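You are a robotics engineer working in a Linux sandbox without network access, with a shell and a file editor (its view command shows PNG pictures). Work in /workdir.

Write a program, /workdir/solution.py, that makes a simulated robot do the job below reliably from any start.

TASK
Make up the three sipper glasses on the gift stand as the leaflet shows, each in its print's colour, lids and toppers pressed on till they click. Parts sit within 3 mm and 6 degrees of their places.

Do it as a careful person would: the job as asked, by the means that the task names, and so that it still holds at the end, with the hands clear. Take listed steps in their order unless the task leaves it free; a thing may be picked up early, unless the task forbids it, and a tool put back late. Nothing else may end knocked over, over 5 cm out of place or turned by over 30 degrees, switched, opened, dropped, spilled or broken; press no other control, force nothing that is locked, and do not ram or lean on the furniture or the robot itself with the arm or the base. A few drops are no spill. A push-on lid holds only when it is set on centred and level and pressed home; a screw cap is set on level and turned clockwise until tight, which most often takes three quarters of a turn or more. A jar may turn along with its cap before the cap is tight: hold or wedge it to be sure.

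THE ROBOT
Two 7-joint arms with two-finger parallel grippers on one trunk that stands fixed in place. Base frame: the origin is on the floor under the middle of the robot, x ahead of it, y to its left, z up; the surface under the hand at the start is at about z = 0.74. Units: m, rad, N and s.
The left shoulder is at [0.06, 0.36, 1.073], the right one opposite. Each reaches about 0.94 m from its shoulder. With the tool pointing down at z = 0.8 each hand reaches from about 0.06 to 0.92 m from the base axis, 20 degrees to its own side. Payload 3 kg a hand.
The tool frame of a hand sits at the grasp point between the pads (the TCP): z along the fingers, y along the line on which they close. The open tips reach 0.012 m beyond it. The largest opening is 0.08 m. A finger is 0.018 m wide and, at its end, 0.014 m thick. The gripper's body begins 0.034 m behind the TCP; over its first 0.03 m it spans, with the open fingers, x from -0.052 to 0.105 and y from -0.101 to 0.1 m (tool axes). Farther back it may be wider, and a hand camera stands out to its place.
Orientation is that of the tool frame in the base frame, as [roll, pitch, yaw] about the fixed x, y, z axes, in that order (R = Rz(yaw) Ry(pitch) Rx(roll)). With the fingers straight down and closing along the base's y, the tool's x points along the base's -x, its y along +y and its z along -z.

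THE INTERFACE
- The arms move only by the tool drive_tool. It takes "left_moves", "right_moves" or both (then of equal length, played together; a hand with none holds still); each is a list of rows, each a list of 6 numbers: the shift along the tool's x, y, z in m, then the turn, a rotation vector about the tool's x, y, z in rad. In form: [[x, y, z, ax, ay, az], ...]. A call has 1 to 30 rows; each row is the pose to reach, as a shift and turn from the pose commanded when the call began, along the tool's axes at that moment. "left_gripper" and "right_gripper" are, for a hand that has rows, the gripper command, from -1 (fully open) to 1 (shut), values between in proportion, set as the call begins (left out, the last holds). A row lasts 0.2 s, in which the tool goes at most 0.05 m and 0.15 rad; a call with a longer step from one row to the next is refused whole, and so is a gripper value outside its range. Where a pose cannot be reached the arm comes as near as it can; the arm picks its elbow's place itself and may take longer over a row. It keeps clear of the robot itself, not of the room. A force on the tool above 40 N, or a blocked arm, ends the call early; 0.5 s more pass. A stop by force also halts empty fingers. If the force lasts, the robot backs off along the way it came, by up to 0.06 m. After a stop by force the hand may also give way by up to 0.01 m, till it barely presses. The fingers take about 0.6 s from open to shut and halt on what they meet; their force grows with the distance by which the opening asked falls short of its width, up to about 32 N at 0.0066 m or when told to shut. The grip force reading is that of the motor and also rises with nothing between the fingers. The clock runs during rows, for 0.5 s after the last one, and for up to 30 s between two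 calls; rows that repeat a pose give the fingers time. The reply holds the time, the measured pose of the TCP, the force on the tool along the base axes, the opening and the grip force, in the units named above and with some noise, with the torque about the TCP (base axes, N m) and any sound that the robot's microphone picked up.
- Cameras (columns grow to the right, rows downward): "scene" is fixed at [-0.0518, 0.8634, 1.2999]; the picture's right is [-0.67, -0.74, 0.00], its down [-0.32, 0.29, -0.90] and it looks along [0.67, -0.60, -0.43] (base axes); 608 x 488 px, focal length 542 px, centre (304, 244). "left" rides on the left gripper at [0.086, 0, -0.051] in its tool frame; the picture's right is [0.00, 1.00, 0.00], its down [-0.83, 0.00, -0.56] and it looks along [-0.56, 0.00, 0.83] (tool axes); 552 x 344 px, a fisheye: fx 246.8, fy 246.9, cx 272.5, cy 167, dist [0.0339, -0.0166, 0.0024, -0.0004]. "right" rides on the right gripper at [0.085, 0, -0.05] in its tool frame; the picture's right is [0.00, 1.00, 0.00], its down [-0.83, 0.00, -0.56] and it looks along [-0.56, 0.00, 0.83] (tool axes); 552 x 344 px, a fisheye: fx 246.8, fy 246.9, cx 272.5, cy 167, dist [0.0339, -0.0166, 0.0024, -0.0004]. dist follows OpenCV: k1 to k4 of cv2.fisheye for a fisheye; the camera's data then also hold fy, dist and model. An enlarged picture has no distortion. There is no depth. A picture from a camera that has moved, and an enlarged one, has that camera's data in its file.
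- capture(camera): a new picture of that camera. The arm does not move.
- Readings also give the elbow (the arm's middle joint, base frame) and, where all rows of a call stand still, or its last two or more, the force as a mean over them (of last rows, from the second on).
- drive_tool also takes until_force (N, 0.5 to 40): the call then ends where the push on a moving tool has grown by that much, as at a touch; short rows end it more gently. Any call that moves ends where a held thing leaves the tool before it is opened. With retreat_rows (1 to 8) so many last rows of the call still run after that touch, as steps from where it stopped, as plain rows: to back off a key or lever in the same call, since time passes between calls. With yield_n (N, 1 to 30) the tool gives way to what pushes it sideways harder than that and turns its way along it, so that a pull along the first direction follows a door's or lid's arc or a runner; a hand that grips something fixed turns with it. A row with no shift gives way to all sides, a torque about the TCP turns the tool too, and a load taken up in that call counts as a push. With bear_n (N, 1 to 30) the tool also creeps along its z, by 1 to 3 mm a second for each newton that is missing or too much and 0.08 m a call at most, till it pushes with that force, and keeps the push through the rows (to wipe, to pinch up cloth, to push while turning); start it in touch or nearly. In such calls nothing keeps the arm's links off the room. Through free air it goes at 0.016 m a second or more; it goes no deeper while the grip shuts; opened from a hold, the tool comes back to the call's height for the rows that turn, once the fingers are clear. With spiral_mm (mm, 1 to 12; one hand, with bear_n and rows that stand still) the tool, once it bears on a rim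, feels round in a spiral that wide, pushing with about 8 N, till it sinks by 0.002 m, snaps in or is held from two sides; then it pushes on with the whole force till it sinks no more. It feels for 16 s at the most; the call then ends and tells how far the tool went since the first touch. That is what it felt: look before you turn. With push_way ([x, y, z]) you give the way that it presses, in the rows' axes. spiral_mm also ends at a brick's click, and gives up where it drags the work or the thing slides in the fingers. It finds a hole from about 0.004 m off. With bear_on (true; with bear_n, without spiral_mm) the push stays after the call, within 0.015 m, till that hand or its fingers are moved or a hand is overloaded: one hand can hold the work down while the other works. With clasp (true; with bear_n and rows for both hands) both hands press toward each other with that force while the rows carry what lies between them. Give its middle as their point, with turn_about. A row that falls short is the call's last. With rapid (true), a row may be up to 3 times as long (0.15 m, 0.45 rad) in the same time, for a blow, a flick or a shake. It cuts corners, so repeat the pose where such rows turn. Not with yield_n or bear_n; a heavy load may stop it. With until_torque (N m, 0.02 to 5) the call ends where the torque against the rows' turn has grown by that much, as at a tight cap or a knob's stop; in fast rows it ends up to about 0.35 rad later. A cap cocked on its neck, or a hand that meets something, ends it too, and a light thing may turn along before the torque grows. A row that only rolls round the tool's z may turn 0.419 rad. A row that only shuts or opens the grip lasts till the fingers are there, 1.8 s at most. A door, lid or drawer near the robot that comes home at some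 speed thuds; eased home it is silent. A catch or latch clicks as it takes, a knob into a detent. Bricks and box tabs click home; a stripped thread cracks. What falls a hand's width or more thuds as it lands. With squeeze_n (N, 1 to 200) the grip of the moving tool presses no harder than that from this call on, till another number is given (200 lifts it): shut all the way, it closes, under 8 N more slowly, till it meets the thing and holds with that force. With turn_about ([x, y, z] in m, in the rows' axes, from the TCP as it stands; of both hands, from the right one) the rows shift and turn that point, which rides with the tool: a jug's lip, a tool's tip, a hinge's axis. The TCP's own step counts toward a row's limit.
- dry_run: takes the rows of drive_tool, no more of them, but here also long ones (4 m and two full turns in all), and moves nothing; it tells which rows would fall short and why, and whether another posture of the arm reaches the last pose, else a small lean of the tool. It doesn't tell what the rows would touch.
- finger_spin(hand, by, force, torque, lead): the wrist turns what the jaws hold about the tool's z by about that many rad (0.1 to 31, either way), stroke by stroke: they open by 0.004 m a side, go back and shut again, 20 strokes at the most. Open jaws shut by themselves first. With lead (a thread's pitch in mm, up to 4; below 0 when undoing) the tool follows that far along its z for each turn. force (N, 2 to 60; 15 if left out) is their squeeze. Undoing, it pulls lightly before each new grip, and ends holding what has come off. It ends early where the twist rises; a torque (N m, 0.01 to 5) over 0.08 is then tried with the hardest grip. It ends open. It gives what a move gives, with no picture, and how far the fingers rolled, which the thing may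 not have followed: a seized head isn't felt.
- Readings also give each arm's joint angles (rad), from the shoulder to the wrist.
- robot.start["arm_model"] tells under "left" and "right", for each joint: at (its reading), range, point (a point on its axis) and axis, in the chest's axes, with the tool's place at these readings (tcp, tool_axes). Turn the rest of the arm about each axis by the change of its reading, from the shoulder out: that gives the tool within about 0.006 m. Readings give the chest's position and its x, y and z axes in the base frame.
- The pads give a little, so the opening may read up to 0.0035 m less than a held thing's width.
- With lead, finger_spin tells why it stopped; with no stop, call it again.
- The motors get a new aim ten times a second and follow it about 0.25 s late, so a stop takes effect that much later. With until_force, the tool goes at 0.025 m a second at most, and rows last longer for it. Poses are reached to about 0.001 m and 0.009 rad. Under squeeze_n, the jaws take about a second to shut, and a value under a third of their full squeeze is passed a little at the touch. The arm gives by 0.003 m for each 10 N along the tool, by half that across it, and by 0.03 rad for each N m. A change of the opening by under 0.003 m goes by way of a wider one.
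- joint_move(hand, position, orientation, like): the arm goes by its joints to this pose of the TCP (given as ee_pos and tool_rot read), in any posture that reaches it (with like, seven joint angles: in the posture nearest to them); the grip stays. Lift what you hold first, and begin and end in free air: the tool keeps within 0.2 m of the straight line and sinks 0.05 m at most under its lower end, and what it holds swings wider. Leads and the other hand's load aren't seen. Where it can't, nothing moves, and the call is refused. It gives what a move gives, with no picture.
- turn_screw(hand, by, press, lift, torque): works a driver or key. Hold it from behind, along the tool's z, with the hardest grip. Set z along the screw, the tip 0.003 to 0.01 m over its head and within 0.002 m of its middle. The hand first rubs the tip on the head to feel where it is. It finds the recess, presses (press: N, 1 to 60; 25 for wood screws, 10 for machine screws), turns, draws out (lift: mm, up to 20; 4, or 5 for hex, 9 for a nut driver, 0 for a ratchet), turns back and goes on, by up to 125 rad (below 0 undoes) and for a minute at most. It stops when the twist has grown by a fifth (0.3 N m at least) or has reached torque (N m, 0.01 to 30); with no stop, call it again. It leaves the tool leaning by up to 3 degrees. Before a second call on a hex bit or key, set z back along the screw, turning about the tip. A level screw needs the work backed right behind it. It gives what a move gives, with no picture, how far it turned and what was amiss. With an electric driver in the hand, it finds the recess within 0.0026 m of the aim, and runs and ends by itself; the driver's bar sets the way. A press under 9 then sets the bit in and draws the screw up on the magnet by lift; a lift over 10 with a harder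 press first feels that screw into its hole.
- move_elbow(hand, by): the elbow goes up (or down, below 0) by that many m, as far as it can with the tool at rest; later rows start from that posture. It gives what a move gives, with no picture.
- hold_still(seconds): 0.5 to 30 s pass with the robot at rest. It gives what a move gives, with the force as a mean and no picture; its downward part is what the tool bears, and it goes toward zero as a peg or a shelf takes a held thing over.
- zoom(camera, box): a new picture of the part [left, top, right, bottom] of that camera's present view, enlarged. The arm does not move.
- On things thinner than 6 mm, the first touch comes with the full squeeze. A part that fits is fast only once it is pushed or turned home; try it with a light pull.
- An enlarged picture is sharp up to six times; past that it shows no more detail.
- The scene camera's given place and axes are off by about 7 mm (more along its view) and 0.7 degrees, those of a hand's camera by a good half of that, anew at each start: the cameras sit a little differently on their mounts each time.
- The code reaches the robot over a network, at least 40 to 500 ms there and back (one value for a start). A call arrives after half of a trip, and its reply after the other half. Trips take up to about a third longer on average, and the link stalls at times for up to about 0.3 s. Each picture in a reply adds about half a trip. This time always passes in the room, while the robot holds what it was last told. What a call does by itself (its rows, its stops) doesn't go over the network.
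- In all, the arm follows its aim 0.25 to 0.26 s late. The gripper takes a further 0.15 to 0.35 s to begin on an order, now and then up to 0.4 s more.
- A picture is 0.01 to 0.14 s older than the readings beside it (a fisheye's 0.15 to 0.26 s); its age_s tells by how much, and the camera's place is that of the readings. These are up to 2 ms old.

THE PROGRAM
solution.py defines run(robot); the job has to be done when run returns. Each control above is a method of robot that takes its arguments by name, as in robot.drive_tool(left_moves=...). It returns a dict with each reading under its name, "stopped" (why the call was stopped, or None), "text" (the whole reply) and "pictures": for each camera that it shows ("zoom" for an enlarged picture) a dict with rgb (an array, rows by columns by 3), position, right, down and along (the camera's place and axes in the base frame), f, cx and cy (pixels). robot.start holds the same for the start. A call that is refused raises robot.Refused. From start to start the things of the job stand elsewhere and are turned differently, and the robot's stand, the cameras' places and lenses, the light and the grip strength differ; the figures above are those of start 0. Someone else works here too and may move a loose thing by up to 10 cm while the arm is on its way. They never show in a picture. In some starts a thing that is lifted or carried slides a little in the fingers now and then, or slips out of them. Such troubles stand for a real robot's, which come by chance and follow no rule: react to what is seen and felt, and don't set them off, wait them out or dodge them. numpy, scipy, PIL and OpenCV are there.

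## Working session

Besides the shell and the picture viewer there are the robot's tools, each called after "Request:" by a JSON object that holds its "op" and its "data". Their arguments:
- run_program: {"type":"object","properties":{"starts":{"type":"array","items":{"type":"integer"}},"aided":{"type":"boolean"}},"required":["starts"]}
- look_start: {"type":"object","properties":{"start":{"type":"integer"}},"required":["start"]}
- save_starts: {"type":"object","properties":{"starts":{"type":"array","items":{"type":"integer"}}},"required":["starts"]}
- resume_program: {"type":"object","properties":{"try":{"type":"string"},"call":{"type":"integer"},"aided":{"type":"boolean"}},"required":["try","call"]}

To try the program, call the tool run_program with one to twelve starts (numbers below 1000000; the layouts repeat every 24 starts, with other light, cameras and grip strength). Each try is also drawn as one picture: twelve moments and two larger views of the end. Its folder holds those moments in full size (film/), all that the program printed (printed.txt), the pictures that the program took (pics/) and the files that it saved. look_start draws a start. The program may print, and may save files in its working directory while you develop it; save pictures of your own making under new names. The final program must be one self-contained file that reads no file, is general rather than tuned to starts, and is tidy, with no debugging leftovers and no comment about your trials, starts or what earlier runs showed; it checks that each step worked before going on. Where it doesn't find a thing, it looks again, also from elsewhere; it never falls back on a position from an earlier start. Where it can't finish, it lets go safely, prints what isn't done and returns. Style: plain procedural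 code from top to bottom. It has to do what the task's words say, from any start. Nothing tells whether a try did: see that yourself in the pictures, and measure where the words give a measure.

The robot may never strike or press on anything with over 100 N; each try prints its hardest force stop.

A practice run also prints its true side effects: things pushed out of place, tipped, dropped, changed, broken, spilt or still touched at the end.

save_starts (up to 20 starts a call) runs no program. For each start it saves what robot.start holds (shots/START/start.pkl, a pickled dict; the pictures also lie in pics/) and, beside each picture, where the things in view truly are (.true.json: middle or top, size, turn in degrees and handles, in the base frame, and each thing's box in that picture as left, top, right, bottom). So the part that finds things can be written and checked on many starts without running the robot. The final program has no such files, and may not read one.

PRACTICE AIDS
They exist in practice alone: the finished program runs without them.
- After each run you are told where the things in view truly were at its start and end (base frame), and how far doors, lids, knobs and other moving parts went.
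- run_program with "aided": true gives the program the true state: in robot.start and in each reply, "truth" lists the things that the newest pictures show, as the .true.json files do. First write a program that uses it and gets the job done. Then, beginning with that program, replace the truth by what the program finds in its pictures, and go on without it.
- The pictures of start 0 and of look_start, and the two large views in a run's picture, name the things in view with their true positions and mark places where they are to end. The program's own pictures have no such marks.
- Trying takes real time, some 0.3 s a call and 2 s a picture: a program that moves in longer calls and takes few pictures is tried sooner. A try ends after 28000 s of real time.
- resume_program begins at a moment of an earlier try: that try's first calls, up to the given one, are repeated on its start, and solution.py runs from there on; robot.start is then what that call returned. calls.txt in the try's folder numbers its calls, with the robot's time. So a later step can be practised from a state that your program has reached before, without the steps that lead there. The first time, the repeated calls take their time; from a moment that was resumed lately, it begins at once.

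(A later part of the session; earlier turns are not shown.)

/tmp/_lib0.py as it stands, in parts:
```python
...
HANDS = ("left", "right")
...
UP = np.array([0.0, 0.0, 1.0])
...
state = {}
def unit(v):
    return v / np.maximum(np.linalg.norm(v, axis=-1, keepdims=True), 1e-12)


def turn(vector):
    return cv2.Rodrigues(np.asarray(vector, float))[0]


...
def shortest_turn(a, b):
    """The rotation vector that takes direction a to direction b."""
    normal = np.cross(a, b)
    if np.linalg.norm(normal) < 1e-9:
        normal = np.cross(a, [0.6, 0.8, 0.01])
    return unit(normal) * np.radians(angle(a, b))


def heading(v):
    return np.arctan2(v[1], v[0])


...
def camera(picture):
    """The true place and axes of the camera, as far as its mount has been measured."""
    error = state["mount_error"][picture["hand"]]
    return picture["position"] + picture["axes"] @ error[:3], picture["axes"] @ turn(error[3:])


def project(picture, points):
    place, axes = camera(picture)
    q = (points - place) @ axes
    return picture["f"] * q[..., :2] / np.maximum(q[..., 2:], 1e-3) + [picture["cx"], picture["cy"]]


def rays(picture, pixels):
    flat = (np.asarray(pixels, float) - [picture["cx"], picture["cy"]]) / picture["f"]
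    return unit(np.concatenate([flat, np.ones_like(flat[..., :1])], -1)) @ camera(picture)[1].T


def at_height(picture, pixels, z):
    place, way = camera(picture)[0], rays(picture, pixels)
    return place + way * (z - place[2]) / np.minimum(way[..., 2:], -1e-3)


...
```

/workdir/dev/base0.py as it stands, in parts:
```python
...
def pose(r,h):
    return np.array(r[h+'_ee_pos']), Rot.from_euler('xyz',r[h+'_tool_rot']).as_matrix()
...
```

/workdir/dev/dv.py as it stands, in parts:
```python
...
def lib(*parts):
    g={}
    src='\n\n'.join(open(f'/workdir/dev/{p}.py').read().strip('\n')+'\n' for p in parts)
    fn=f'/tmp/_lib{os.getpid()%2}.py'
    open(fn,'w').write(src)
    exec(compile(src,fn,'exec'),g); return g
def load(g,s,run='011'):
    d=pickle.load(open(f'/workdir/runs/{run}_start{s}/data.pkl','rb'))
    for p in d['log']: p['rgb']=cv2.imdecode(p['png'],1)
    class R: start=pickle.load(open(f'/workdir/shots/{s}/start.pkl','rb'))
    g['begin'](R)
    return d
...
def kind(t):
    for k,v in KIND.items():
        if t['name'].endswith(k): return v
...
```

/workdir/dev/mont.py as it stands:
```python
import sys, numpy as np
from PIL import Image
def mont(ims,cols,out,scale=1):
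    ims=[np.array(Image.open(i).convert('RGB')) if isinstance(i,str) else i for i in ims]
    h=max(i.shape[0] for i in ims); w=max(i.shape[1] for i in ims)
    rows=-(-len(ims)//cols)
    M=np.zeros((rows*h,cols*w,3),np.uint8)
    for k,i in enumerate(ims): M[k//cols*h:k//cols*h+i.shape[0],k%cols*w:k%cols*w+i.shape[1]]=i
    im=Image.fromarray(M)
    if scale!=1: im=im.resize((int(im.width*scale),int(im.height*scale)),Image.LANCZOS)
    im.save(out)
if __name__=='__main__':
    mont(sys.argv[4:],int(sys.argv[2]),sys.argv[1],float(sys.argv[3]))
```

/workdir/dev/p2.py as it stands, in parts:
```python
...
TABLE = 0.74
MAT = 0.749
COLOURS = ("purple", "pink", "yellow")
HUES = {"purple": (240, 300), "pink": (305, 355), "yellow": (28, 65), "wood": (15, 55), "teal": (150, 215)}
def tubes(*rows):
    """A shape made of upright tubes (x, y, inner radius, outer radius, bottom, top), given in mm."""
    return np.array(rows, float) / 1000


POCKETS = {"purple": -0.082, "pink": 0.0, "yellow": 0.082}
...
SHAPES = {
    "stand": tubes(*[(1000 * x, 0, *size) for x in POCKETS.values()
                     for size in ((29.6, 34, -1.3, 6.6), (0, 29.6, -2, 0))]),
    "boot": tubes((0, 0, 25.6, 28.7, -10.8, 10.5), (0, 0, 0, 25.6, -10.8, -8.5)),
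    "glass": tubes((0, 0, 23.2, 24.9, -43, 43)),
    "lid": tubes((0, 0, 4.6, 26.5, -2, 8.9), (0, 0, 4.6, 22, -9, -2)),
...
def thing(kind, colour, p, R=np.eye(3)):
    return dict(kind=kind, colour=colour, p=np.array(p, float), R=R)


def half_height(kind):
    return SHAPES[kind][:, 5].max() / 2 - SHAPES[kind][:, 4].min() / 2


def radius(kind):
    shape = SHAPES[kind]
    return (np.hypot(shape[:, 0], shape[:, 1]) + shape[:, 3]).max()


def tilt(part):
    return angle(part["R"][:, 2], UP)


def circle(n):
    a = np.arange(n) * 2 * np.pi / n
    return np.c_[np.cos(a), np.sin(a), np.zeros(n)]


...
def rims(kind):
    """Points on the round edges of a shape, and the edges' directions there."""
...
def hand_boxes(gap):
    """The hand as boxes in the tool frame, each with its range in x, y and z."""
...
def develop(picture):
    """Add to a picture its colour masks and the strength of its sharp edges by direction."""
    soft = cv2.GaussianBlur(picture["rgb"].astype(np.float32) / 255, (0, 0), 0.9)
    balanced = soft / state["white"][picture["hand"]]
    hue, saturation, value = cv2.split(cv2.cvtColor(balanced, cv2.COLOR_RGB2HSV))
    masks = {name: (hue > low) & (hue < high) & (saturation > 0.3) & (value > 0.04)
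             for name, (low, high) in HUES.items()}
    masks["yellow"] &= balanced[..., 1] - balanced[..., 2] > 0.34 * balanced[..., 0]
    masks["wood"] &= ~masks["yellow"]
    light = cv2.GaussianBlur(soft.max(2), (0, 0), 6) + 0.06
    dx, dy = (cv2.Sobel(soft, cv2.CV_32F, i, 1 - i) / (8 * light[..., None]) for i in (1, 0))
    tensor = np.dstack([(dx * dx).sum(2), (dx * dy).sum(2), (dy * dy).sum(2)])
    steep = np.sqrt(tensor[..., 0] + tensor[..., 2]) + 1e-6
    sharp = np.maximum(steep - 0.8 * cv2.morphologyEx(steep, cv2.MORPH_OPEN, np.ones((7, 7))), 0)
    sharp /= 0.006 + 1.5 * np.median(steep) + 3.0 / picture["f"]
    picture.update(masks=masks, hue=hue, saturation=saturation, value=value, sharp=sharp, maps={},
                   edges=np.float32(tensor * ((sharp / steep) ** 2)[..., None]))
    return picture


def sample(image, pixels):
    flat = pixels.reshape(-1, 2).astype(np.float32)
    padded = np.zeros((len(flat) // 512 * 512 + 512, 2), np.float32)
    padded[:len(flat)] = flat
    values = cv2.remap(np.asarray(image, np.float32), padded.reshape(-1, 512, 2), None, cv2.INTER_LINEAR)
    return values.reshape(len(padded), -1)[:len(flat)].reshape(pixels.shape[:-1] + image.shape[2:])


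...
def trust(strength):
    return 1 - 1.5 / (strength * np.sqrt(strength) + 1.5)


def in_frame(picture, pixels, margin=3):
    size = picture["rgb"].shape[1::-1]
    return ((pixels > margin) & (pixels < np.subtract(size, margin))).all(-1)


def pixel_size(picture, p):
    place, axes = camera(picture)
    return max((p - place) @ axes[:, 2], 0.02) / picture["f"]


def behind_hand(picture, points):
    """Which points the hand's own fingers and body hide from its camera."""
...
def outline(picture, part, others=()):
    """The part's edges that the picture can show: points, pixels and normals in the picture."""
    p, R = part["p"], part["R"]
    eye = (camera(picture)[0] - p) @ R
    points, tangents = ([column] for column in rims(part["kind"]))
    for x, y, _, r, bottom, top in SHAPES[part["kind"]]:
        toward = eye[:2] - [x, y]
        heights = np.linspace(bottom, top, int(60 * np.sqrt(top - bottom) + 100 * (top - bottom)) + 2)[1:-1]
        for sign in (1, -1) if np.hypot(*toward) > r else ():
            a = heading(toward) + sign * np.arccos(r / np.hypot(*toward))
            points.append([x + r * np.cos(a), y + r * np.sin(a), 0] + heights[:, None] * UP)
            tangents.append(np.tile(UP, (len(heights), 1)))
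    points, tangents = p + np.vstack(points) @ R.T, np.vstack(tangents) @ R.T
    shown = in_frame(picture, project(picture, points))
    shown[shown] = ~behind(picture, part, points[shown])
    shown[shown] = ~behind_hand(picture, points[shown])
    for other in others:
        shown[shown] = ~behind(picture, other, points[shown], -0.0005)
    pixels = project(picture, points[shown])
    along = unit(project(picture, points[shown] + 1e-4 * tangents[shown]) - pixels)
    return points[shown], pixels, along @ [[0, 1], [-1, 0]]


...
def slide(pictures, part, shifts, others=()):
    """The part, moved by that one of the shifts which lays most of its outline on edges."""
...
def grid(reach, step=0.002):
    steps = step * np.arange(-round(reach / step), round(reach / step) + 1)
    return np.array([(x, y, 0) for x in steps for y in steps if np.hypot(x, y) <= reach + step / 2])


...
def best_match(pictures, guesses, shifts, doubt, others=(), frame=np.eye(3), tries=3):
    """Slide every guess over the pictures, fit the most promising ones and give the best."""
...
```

View /tmp/m.png

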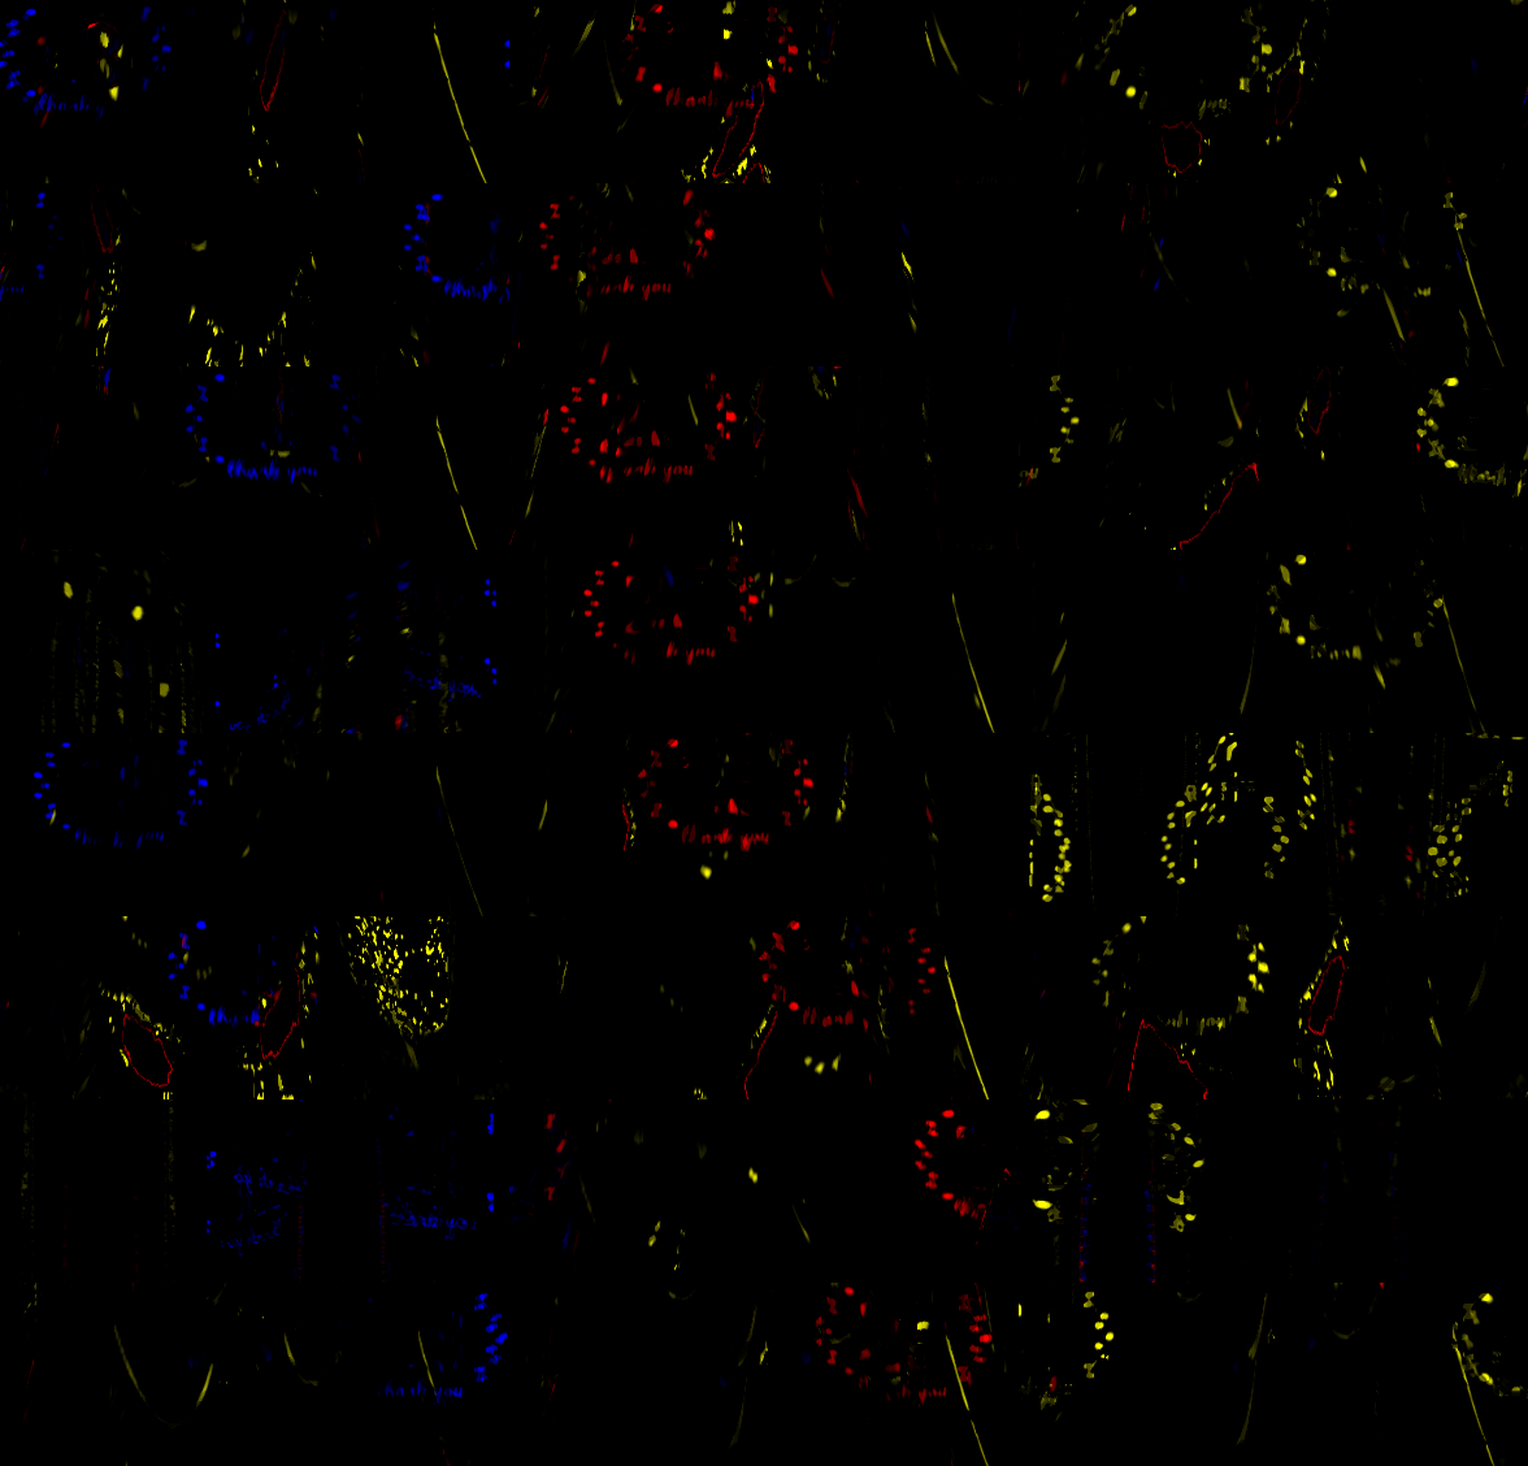

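```bash
cd /workdir; python3 - <<'E'
s=open('dev/p2.py').read()
s=s.replace('''"glass": tubes((0, 0, 23.2, 24.9, -43, 43)),''','''"glass": tubes((0, 0, 23.2, 24.9, -36.5, 43), (0, 0, 0, 24.7, -43, -36.5)),''')
s=s.replace('''    shown = in_frame(picture, project(picture, points))
''','''    shown = sample(picture["clear"], project(picture, points)) > 0.99
''')
s=s.replace('''sharp=sharp, maps={},
''','''sharp=sharp, maps={},
                   clear=np.pad(np.ones(np.subtract(value.shape, 6), np.float32), 3),
''')
open('dev/p2.py','w').write(s)
E
cat > dev/p3.py <<'E'
# ------------------------------------------------------------------ finding the things

FOUND = 0.3     # the least score that counts as a sighting
CERTAIN = 0.62
CELL = 0.004
CELLS = np.dstack(np.meshgrid(np.arange(0.15, 1.2, CELL), np.arange(-0.75, 0.9, CELL), [MAT], indexing="ij"))
STAND_HEIGHT = 0.752


@functools.lru_cache(None)
def resting_turns(kind):
    """The ways a part may rest: upright, propped on an edge, on its side or upside down."""
    tilts = {"topper": (0, 18, 72, 90, 162, 180), "glass": (0, 90)}
    rolls = range(0, 60, 15) if kind == "topper" else (0,)
    turns = []
    for lean in np.radians(tilts.get(kind, (0, 10, 22, 90, 160, 180))):
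        count = int(np.sin(lean) * (60 if kind == "glass" else 24)) + 1
        turns += [turn(UP * way) @ turn([0, lean, 0]) @ turn(UP * np.radians(roll))
                  for way in np.arange(count) * 2 * np.pi / count for roll in rolls[::1 + (count > 12)]]
    return turns


def drop(kind, R):
    """How far a part reaches below its middle."""
    return -(rims(kind)[0] @ R[2]).min()


def resting(kind, colour, picture, pixel, R):
    return thing(kind, colour, at_height(picture, pixel, (TABLE + MAT) / 2 + drop(kind, R)), R)


@functools.lru_cache(None)
def skin_points(kind):
    """Points about 5 mm apart on the outside of a shape."""
    points = []
    for x, y, inner, outer, bottom, top in SHAPES[kind]:
        rings = [(outer, z) for z in np.linspace(bottom, top, int((top - bottom) / 0.006) + 2)]
        rings += [(r, z) for r in np.arange(inner, outer - 0.003, 0.007) for z in (bottom, top)]
        points += [[x, y, z] + r * circle(int(1200 * r) + 4) for r, z in rings]
    if kind == "stand":
        points += [list(itertools.product(np.linspace(-0.125, 0.125, 36), np.linspace(-0.046, 0.046, 14), [-0.001]))]
    return np.vstack(points)


def surface(part):
    return part["p"] + skin_points(part["kind"]) @ part["R"].T


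def hand_corners(pose, gap):
    return [pose[0] + np.array(list(itertools.product(*box))) @ pose[1].T for box in hand_boxes(gap)]


def on_table(p, margin=0.0):
    near, far, right, left = state["table"]
    return ((p[..., 0] > near + margin) & (p[..., 0] < far - margin)
            & (p[..., 1] > right + margin) & (p[..., 1] < left - margin))


def cover(picture, points, grow):
    """The pixels that the hull of the points covers."""
    place, axes = camera(picture)
    points = points[(points - place) @ axes[:, 2] > 0.02]
    mask = np.zeros(picture["rgb"].shape[:2], np.uint8)
    if len(points):
        hull = cv2.convexHull(np.int32(np.clip(project(picture, points), -20000, 20000)))
        cv2.fillConvexPoly(mask, hull, 1)
        cv2.polylines(mask, [hull], True, 1, 1 + int(2 * grow / pixel_size(picture, points.mean(0))))
    return mask > 0


def unexplained(picture, known, grow=0.002):
    """The pixels that show neither the hand, the leaflet nor a known thing."""
    if "free" not in picture:
        picture["free"] = ~np.any([cover(picture, box, 0.001)
                                   for box in hand_corners(picture["pose"], picture["gap"])[:7]], 0)
    free = picture["free"] & ~cover(picture, state["leaflet"], 0.004)
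    for part in known:
        free &= ~cover(picture, surface(part), grow)
    return free


def overhead(pictures, layer, known=()):
    """A map of the table: for each cell, the mean of that layer of the pictures that show it."""
    total = np.zeros(CELLS.shape[:2] + (2,), np.float32)
    for picture in pictures:
        free = unexplained(picture, known)
        total += sample(np.dstack([layer(picture) * free, free]), project(picture, CELLS))
    return total[..., 0] / np.maximum(total[..., 1], 0.5)


def find_table(pictures):
    """The near, far, right and left edge of the table, where its light top meets the dark floor."""
    def light(picture):
        grey = picture["value"] * (picture["saturation"] < 0.2)
        return (grey > 0.5 * np.percentile(grey, 90)) | picture["masks"]["teal"]

    top = overhead(pictures, light)
    xs, ys = CELLS[:, 0, 0], CELLS[0, :, 1]
    rise = ndimage.gaussian_filter1d(top[:, abs(ys - 0.1) < 0.45].mean(1), 2, order=1)
    near = xs[(rise * (xs < 0.65)).argmax()]
    rise = ndimage.gaussian_filter1d(top[abs(xs - near - 0.2) < 0.18].mean(0), 2, order=1)
    return near, xs[-1], ys[(rise * (ys < -0.33)).argmax()], ys[(rise * (ys > 0.43)).argmin()]


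def triangulate(pictures):
    """Points in space, from details that two of the pictures share."""
    details = []
    for picture in pictures:
        spots, looks = cv2.SIFT_create(600).detectAndCompute(cv2.cvtColor(picture["rgb"], cv2.COLOR_RGB2GRAY), None)
        if len(spots) > 1:
            details.append((camera(picture)[0], rays(picture, [spot.pt for spot in spots]), looks))
    points = [np.zeros((0, 3))]
    for (a, rays_a, looks_a), (b, rays_b, looks_b) in itertools.combinations(details, 2):
        pairs = np.array([(m.queryIdx, m.trainIdx) for m in cv2.BFMatcher(crossCheck=True).match(looks_a, looks_b)])
        u, v = rays_a[pairs[:, 0]], rays_b[pairs[:, 1]]
        normal = np.cross(u, v)
        spread = (normal ** 2).sum(1) + 1e-12
        distance = (np.cross(b - a, v) * normal).sum(1) / spread
        points.append((a + u * distance[:, None])[(abs(unit(normal) @ (b - a)) < 0.002) & (spread > 0.02)])
    return np.vstack(points)


def find_leaflet(pictures):
    """Points on the leaflet, a tent card 0.42 m wide whose printed side leans back by 30 degrees."""
    points = triangulate(pictures)
    points = points[(points[:, 2] > TABLE + 0.025) & (points[:, 2] < TABLE + 0.26) & on_table(points)]
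    printed, axes = points[:0], None
    for yaw in np.radians(np.arange(-45, 45, 0.5)):
        trial = turn(UP * yaw) @ turn([0, np.radians(30), 0])
        depth = points @ trial[:, 0]
        level = abs(depth[:, None] - depth) < 0.003
        if len(points) and level.sum(1).max() > len(printed):
            printed, axes = points[level[level.sum(1).argmax()]], trial
    if len(printed) < 10:
        return np.zeros((0, 3))
    _, across, slant = axes.T
    foot = printed.mean(0) + slant * (TABLE - printed[:, 2].mean()) / slant[2]
    low, high = np.percentile((printed - foot) @ across, [5, 95])
    middles = np.arange(min(high - 0.21, 0), max(low + 0.21, 0.001), 0.001)
    lines = middles[:, None] + [-0.21, -0.202, -0.101, 0, 0.101, 0.202, 0.21]
    ruled = foot + lines[..., None, None] * across + np.linspace(0.01, 0.13, 30)[:, None] * slant
    ink = sum(sample(trust(cv2.blur(picture["sharp"], (3, 3))), project(picture, ruled)) for picture in pictures)
    foot = foot + middles[ink.sum((1, 2)).argmax()] * across
    front = np.array([foot + a * across + b * slant
                      for a in np.linspace(-0.21, 0.21, 36) for b in np.linspace(0, 0.29, 25)])
    back = front + 2 * (0.29 - (front - foot) @ slant)[:, None] * slant * [1, 1, 0]
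    return np.vstack([front, back[::2]])


def find_mat_edges(pictures, known):
    """Points on the wooden frames of the mats, bridged where parts lie on them."""
    wood = overhead(pictures, lambda picture: cv2.blur(np.float32(picture["masks"]["wood"]), (5, 5)), known)
    wood = np.uint8((wood > 0.2) & on_table(CELLS, 0.01))
    frames = np.zeros_like(wood)
    for size in ((1, 19), (19, 1)):
        thick = cv2.dilate(wood, np.ones((3, 3)))
        lines = cv2.morphologyEx(thick, cv2.MORPH_OPEN, np.ones(np.minimum(size, 11)))
        frames |= cv2.morphologyEx(lines, cv2.MORPH_CLOSE, np.ones(size))
    return CELLS[cv2.erode(frames, np.ones((2, 2))) > 0]


def find_stand(pictures, load):
    """The stand, as a wooden board with a purple, a pink and a yellow place in a row."""
    maps = {name: overhead(pictures, lambda picture: picture["masks"][name]) for name in COLOURS + ("wood",)}
    marks = [("wood", x, y) for x in np.linspace(-0.115, 0.115, 9) for y in (-0.038, 0.038)]
    marks += [(colour, POCKETS[colour] + x, y) for colour in COLOURS for x, y, _ in 0.016 * circle(6)]
    middles = np.argwhere((cv2.blur(maps["wood"], (25, 25)) > 0.15) & on_table(CELLS))
    yaws = np.radians(np.arange(0, 360, 3))
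    votes = np.zeros((len(yaws), len(middles)))
    for row, yaw in zip(votes, yaws):
        for name, x, y in marks:
            row += sample(maps[name], (middles + turn(UP * yaw)[:2, :2] @ [x, y] / CELL)[:, ::-1]) / len(marks)
    if votes.size == 0 or votes.max() < 0.45:
        return None
    i, j = np.unravel_index(votes.argmax(), votes.shape)
    p = np.r_[CELLS[tuple(middles[j])][:2], STAND_HEIGHT]
    guesses = [thing("stand", None, p, turn(UP * (yaws[i] + a))) for a in np.radians(np.arange(-6, 7, 1.5))]
    views = sorted(pictures, key=lambda picture: -in_view(picture, guesses[0]))[:2]
    return best_match(views, guesses, grid(0.01, 0.001), [3, 3, 0.1, 0.01, 0.01, 2], load)


def patches(picture, mask):
    """The roundest places of a mask, widest first: their pixels and their radii (m) on the table."""
    filled = np.pad(ndimage.binary_fill_holes(mask), 1)
    depth = cv2.distanceTransform(np.uint8(filled), cv2.DIST_L2, 5)[1:-1, 1:-1].copy()
    found = []
    for _ in range(8):
        _, widest, _, pixel = cv2.minMaxLoc(depth)
        point = at_height(picture, pixel, MAT)
        if widest > 3 and on_table(point, -0.03):
            found.append((pixel, widest * pixel_size(picture, point)))
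        cv2.circle(depth, pixel, int(1.7 * widest), 0, -1)
    return found


def straw_guesses(picture, colour, mask):
    """For each streak of the colour: a straw that stands in a holder and one that lies."""
    _, labels, stats, _ = cv2.connectedComponentsWithStats(cv2.dilate(np.uint8(mask), np.ones((9, 9))))
    for label in 1 + np.argsort(-stats[1:, cv2.CC_STAT_AREA])[:3]:
        pixels = np.argwhere((labels == label) & mask)[:, ::-1]
        tops = at_height(picture, pixels, MAT + 2 * half_height("straw"))
        distance = np.linalg.norm((tops - camera(picture)[0])[:, :2], axis=1)
        top = tops[distance >= distance.max() - 2 * radius("straw")].mean(0)
        yield [thing("straw", colour, top - UP * half_height("straw"))]
        flat = at_height(picture, pixels, (TABLE + MAT) / 2 + radius("straw"))
        way = np.linalg.eigh(np.cov(flat.T, bias=True))[1][:, 2]
        ends = flat[[(flat @ way).argmin(), (flat @ way).argmax()]]
        if np.linalg.norm(ends[1] - ends[0]) > half_height("straw"):
            yield [thing("straw", colour, end + sign * half_height("straw") * way, turn(shortest_turn(UP, a * way)))
                   for end, sign in zip(ends, (1, -1)) for a in (1, -1)]


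def colour_guesses(picture, kind, colour, known):
    """Groups of poses to try, one group for each patch of the colour that may be this part."""
    alike = [part for part in known if part["colour"] == colour or part["kind"] == "stand"]
    mask = picture["masks"][colour] & unexplained(picture, alike)
    if kind == "straw":
        return list(straw_guesses(picture, colour, mask))
    least, most = (0.005, 0.018) if kind == "topper" else (0.009, 0.05)
    return [[resting(kind, colour, picture, pixel, R) for R in resting_turns(kind)]
            for pixel, size in patches(picture, mask) if least < size < most]


def glass_guesses(picture):
    """Groups of poses to try, one group for each cluster of edges that nothing else explains."""
    pixels = np.dstack(np.meshgrid(*map(np.arange, picture["clear"].shape[::-1])))
    strength = trust(picture["sharp"]) * picture["clear"] * on_table(at_height(picture, pixels, TABLE), 0.004)
    size = pixel_size(picture, at_height(picture, pixels.mean((0, 1)), TABLE))
    density = cv2.GaussianBlur(cv2.resize(strength, None, fx=0.25, fy=0.25, interpolation=cv2.INTER_AREA),
                               (0, 0), 0.004 / size)
    groups = []
    while len(groups) < 4 and density.max() > 0.06:
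        pixel = cv2.minMaxLoc(density)[3]
        groups.append([resting("glass", None, picture, np.multiply(pixel, 4), R) for R in resting_turns("glass")])
        cv2.circle(density, pixel, int(0.012 / size), 0, -1)
    return groups


def without(picture, known):
    """A copy of the picture in which the known things and the mats' frames give no edges."""
    clear = picture["clear"] * unexplained(picture, known, 0.003)
    clear *= cv2.dilate(np.uint8(picture["masks"]["wood"]), np.ones((5, 5))) == 0
    return dict(picture, clear=clear, edges=picture["edges"] * clear[..., None], maps={})


def in_view(picture, part):
    """The share of the part that lies within the picture and clear of the hand."""
    points = surface(part)[::7]
    return (in_frame(picture, project(picture, points)) & ~behind_hand(picture, points)).mean()


def find(pictures, kind, colour, known):
    """The best sighting of such a part that is none of the known things, or None."""
    if kind == "glass":
        pictures = [without(picture, known) for picture in pictures]
    groups = [(picture, group) for picture in pictures
              for group in (glass_guesses(picture) if kind == "glass"
                            else colour_guesses(picture, kind, colour, known))]
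    shifts = grid(0.04, 0.0025) if kind == "glass" else grid(0.008, 0.0015)
    doubt = [4, 4, 0.2, 1, 1, 1] if kind == "straw" else [4, 4, 2, 6, 6, 6]
    best, source = dict(score=FOUND), None
    for picture, group in sorted(groups, key=lambda pair: -in_view(pair[0], pair[1][0])):
        part = best_match([picture], group, shifts, doubt, known)
        if part["score"] > best["score"] and on_table(part["p"]) and in_view(picture, part) > 0.7:
            best, source = part, picture
        if best["score"] > CERTAIN:
            break
    if source is None:
        return None
    way = unit(best["p"] - camera(source)[0])
    lowest = best["p"][2] - drop(kind, best["R"])
    shifts = np.outer(np.linspace(TABLE, MAT, 10) - lowest, way / way[2])
    views = [picture for picture in pictures if in_view(picture, best) > 0.7]
    return dict(slide(views, best, shifts, known), score=best["score"])


def print_marks(picture, glass):
    """How much fine print of each colour the picture shows on the band of the glass that is printed."""
    around = circle(392) @ glass["R"].T
    wall = glass["p"] + radius("glass") * around + np.arange(-0.011, 0.026, 0.0004)[:, None, None] * glass["R"][:, 2]
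    facing = abs((unit(camera(picture)[0] - wall) * around).sum(-1)) > 0.2
    strokes = [np.uint8(line) for line in (np.ones((1, 13)), np.ones((13, 1)), np.eye(9), np.eye(9)[::-1])]
    marks = []
    for colour in COLOURS:
        low, high = HUES[colour]
        tinted = np.clip(5 * picture["saturation"] - 0.4, 0, 1) * (picture["value"] > 0.08)
        ink, alike = (sample(tinted * (picture["hue"] > low - wider) * (picture["hue"] < high + wider),
                             project(picture, wall)) for wider in (0, 18))
        coarse = np.max([cv2.morphologyEx(alike, cv2.MORPH_OPEN, line) for line in strokes], 0)
        marks.append((np.maximum(ink - cv2.dilate(coarse, np.ones((3, 3))), 0) * facing).sum())
    return np.array(marks)
E
sed -i 's/^CELLS = np.dstack(np.meshgrid(np.arange(0.15, 1.2, CELL), np.arange(-0.75, 0.9, CELL), \[MAT\], indexing="ij"))/CELLS = np.dstack(np.meshgrid(np.arange(0.15, 1.2, CELL), np.arange(-0.75, 0.9, CELL), [MAT], indexing="ij"))/' dev/p3.py
cat > dev/ev2.py <<'E'
from dv import *
g=lib('p1','p2','p3'); globals().update(g)
REF=pickle.load(open('dev/ref.pkl','rb'))
ims=[]
for s in map(int,sys.argv[1:]):
    d=load(g,s); t0=time.time()
    for hand in HANDS: state['mount_error'][hand]=REF[s,hand]
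    pics=[develop(p) for p in d['log'] if p['tag']=='survey']
    state['leaflet']=np.zeros((0,3)); state['table']=find_table(pics); state['leaflet']=find_leaflet(pics)
    st=find_stand(pics,[]); known=[st]; t=[t for t in d['truth'] if kind(t)=='stand'][0]
    print(s,np.array(state['table']),'stand',((st['p']-t['centre'])*1000).round(1),round(np.degrees(heading(st['R'][:,0]))-t['yaw'],1),round(st['score'],2),round(time.time()-t0,1))
    for k in ('lid','boot','topper','straw','glass'):
        t0=time.time(); o=[]
        for c in COLOURS:
            r=find(pics,k,c if k!='glass' else None,known)
            if r is None: o.append('NONE'); continue
            known.append(r)
            if k=='straw' and tilt(r)<10: known.append(thing('holder',None,np.r_[r['p'][:2],MAT+.015]))
            t=min([t for t in d['truth'] if kind(t)==k and colour(t) in(c,None)],key=lambda t:np.linalg.norm(t['centre']-r['p']))
            o.append('%d%% %.0fmm %d/%d'%(r['score']*100,np.linalg.norm(t['centre']-r['p'])*1000,tilt(r),t['tilt']))
        print('  ',k,o,round(time.time()-t0,1))
    E=find_mat_edges(pics,known)
    im=np.uint8(np.dstack([overhead(pics,lambda p:p['rgb'][...,i]) for i in range(3)])); im=cv2.resize(im,None,fx=2,fy=2)
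    for P,c in [(E,(255,0,0)),(state['leaflet'],(0,0,255))]+[(surface(k)[::5],(0,255,0)) for k in known]:
        for q in P: im[min(int((q[0]-.15)/.002),len(im)-1),int((q[1]+.75)/.002)]=c
    ims.append(im[::-1,::-1])
mont(ims,2,f'/tmp/m_{sys.argv[1]}.png')
E
./py dev/ev2.py 0 1 2 5 > /tmp/o1 2>&1 & ./py dev/ev2.py 7 8 9 10 > /tmp/o2 2>&1; wait; cat /tmp/o1 /tmp/o2; python3 dev/mont.py /tmp/m.png 1 1 /tmp/m_0.png /tmp/m_7.png
```

```text
0 [ 0.398  1.198 -0.51   0.682] stand [-0.3  0.8  2.9] 0.4 0.73 2.2
   lid ['66% 5mm 13/0', '62% 2mm 5/0', '70% 2mm 0/0'] 1.6
   boot ['74% 1mm 0/0', '66% 0mm 0/0', '63% 1mm 14/14'] 3.8
   topper ['63% 1mm 2/0', '49% 88mm 90/72', '53% 167mm 88/0'] 33.2
   straw ['48% 1mm 1/0', '44% 0mm 0/0', '39% 2mm 1/0'] 5.0
   glass ['68% 0mm 0/0', '64% 1mm 0/0', '76% 0mm 0/0'] 10.7
1 [ 0.49   1.198 -0.51   0.682] stand [-0.1 -0.1  3.2] 0.4 0.76 2.0
   lid ['62% 1mm 1/0', '74% 1mm 0/0', '68% 1mm 0/0'] 4.4
   boot ['59% 1mm 17/17', '66% 2mm 22/0', '64% 1mm 0/0'] 6.7
   topper ['58% 1mm 3/0', '55% 1mm 2/0', '57% 0mm 2/0'] 44.8
   straw ['51% 1mm 1/0', '44% 1mm 0/0', '48% 0mm 0/0'] 4.6
   glass ['76% 1mm 0/0', '64% 337mm 77/0', '76% 33mm 101/0'] 5.5
2 [ 0.49   1.198 -0.51   0.682] stand [-1.  -0.2  2.9] -0.3 0.77 1.9
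   lid ['67% 3mm 0/0', '71% 1mm 1/0', '85% 1mm 22/24'] 2.4
   boot ['69% 1mm 0/0', '67% 0mm 0/0', '65% 1mm 0/0'] 1.9
   topper ['59% 3mm 2/0', '56% 2mm 1/0', '57% 2mm 1/0'] 42.4
   straw ['46% 2mm 0/0', '43% 2mm 0/0', '48% 1mm 0/0'] 5.1
   glass ['81% 1mm 0/0', '66% 0mm 0/0', '79% 1mm 0/0'] 8.9
5 [ 0.298  1.198 -0.514  0.686] stand [-0.8 -0.8  2.8] 0.2 0.73 1.9
   lid ['64% 1mm 12/16', '70% 1mm 1/0', '73% 0mm 0/0'] 2.9
   boot ['62% 1mm 15/16', '64% 1mm 1/0', '63% 4mm 8/0'] 4.6
   topper ['61% 2mm 11/0', '56% 1mm 6/0', '46% 2mm 86/90'] 29.7
   straw ['51% 1mm 1/0', '45% 1mm 1/0', '44% 0mm 1/0'] 3.2
   glass ['62% 12mm 80/90', '83% 6mm 0/0', '68% 1mm 0/0'] 12.8
7 [ 0.49   1.198 -0.51   0.682] stand [ 0.5 -0.1  2.6] -0.2 0.76 2.3
   lid ['68% 1mm 15/19', '69% 1mm 0/0', '71% 1mm 1/0'] 1.9
   boot ['64% 1mm 0/0', '62% 1mm 0/0', '61% 0mm 13/13'] 5.4
   topper ['65% 1mm 7/0', '59% 1mm 3/0', '60% 1mm 6/0'] 35.5
   straw ['47% 1mm 0/0', '43% 1mm 1/0', '51% 0mm 0/0'] 4.4
   glass ['66% 0mm 0/0', '66% 1mm 0/0', '75% 49mm 92/90'] 11.1
8 [ 0.49   1.198 -0.51   0.682] stand [-0.3 -0.1  3. ] 0.1 0.7 2.0
   lid ['65% 1mm 1/0', '74% 2mm 1/0', '68% 2mm 1/0'] 3.0
   boot ['62% 1mm 2/0', '58% 1mm 16/17', '63% 1mm 0/0'] 4.9
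   topper ['63% 1mm 0/0', '55% 270mm 89/0', '55% 2mm 1/0'] 33.9
   straw ['48% 2mm 1/0', '40% 2mm 1/0', '38% 1mm 0/0'] 5.4
   glass ['78% 1mm 0/0', '75% 0mm 0/0', '87% 0mm 0/0'] 12.5
9 [ 0.394  1.198 -0.606  0.582] stand [ 0.3 -0.8  2.3] 0.1 0.7 2.0
   lid ['64% 2mm 2/0', '65% 1mm 0/0', '73% 1mm 1/0'] 2.2
   boot ['62% 2mm 165/11', '64% 1mm 0/0', '60% 1mm 1/0'] 4.6
   topper ['63% 0mm 7/0', '58% 1mm 1/0', '55% 2mm 6/0'] 22.6
   straw ['46% 101mm 88/0', '50% 1mm 1/0', '46% 1mm 0/0'] 3.1
   glass ['69% 20mm 94/0', '66% 71mm 94/0', '64% 15mm 87/90'] 5.5
10 [ 0.49   1.198 -0.51   0.682] stand [-0.8  0.5  3.5] 0.4 0.65 2.0
   lid ['77% 2mm 0/0', '79% 1mm 0/0', '72% 1mm 1/0'] 3.3
   boot ['62% 1mm 0/0', '63% 1mm 0/0', '66% 1mm 0/0'] 2.4
   topper ['63% 1mm 179/180', '62% 1mm 3/0', '60% 1mm 6/0'] 20.8
   straw ['47% 2mm 0/0', '45% 2mm 1/0', '47% 1mm 0/0'] 4.8
   glass ['67% 1mm 0/0', '62% 1mm 0/0', '85% 1mm 0/0'] 7.5
```

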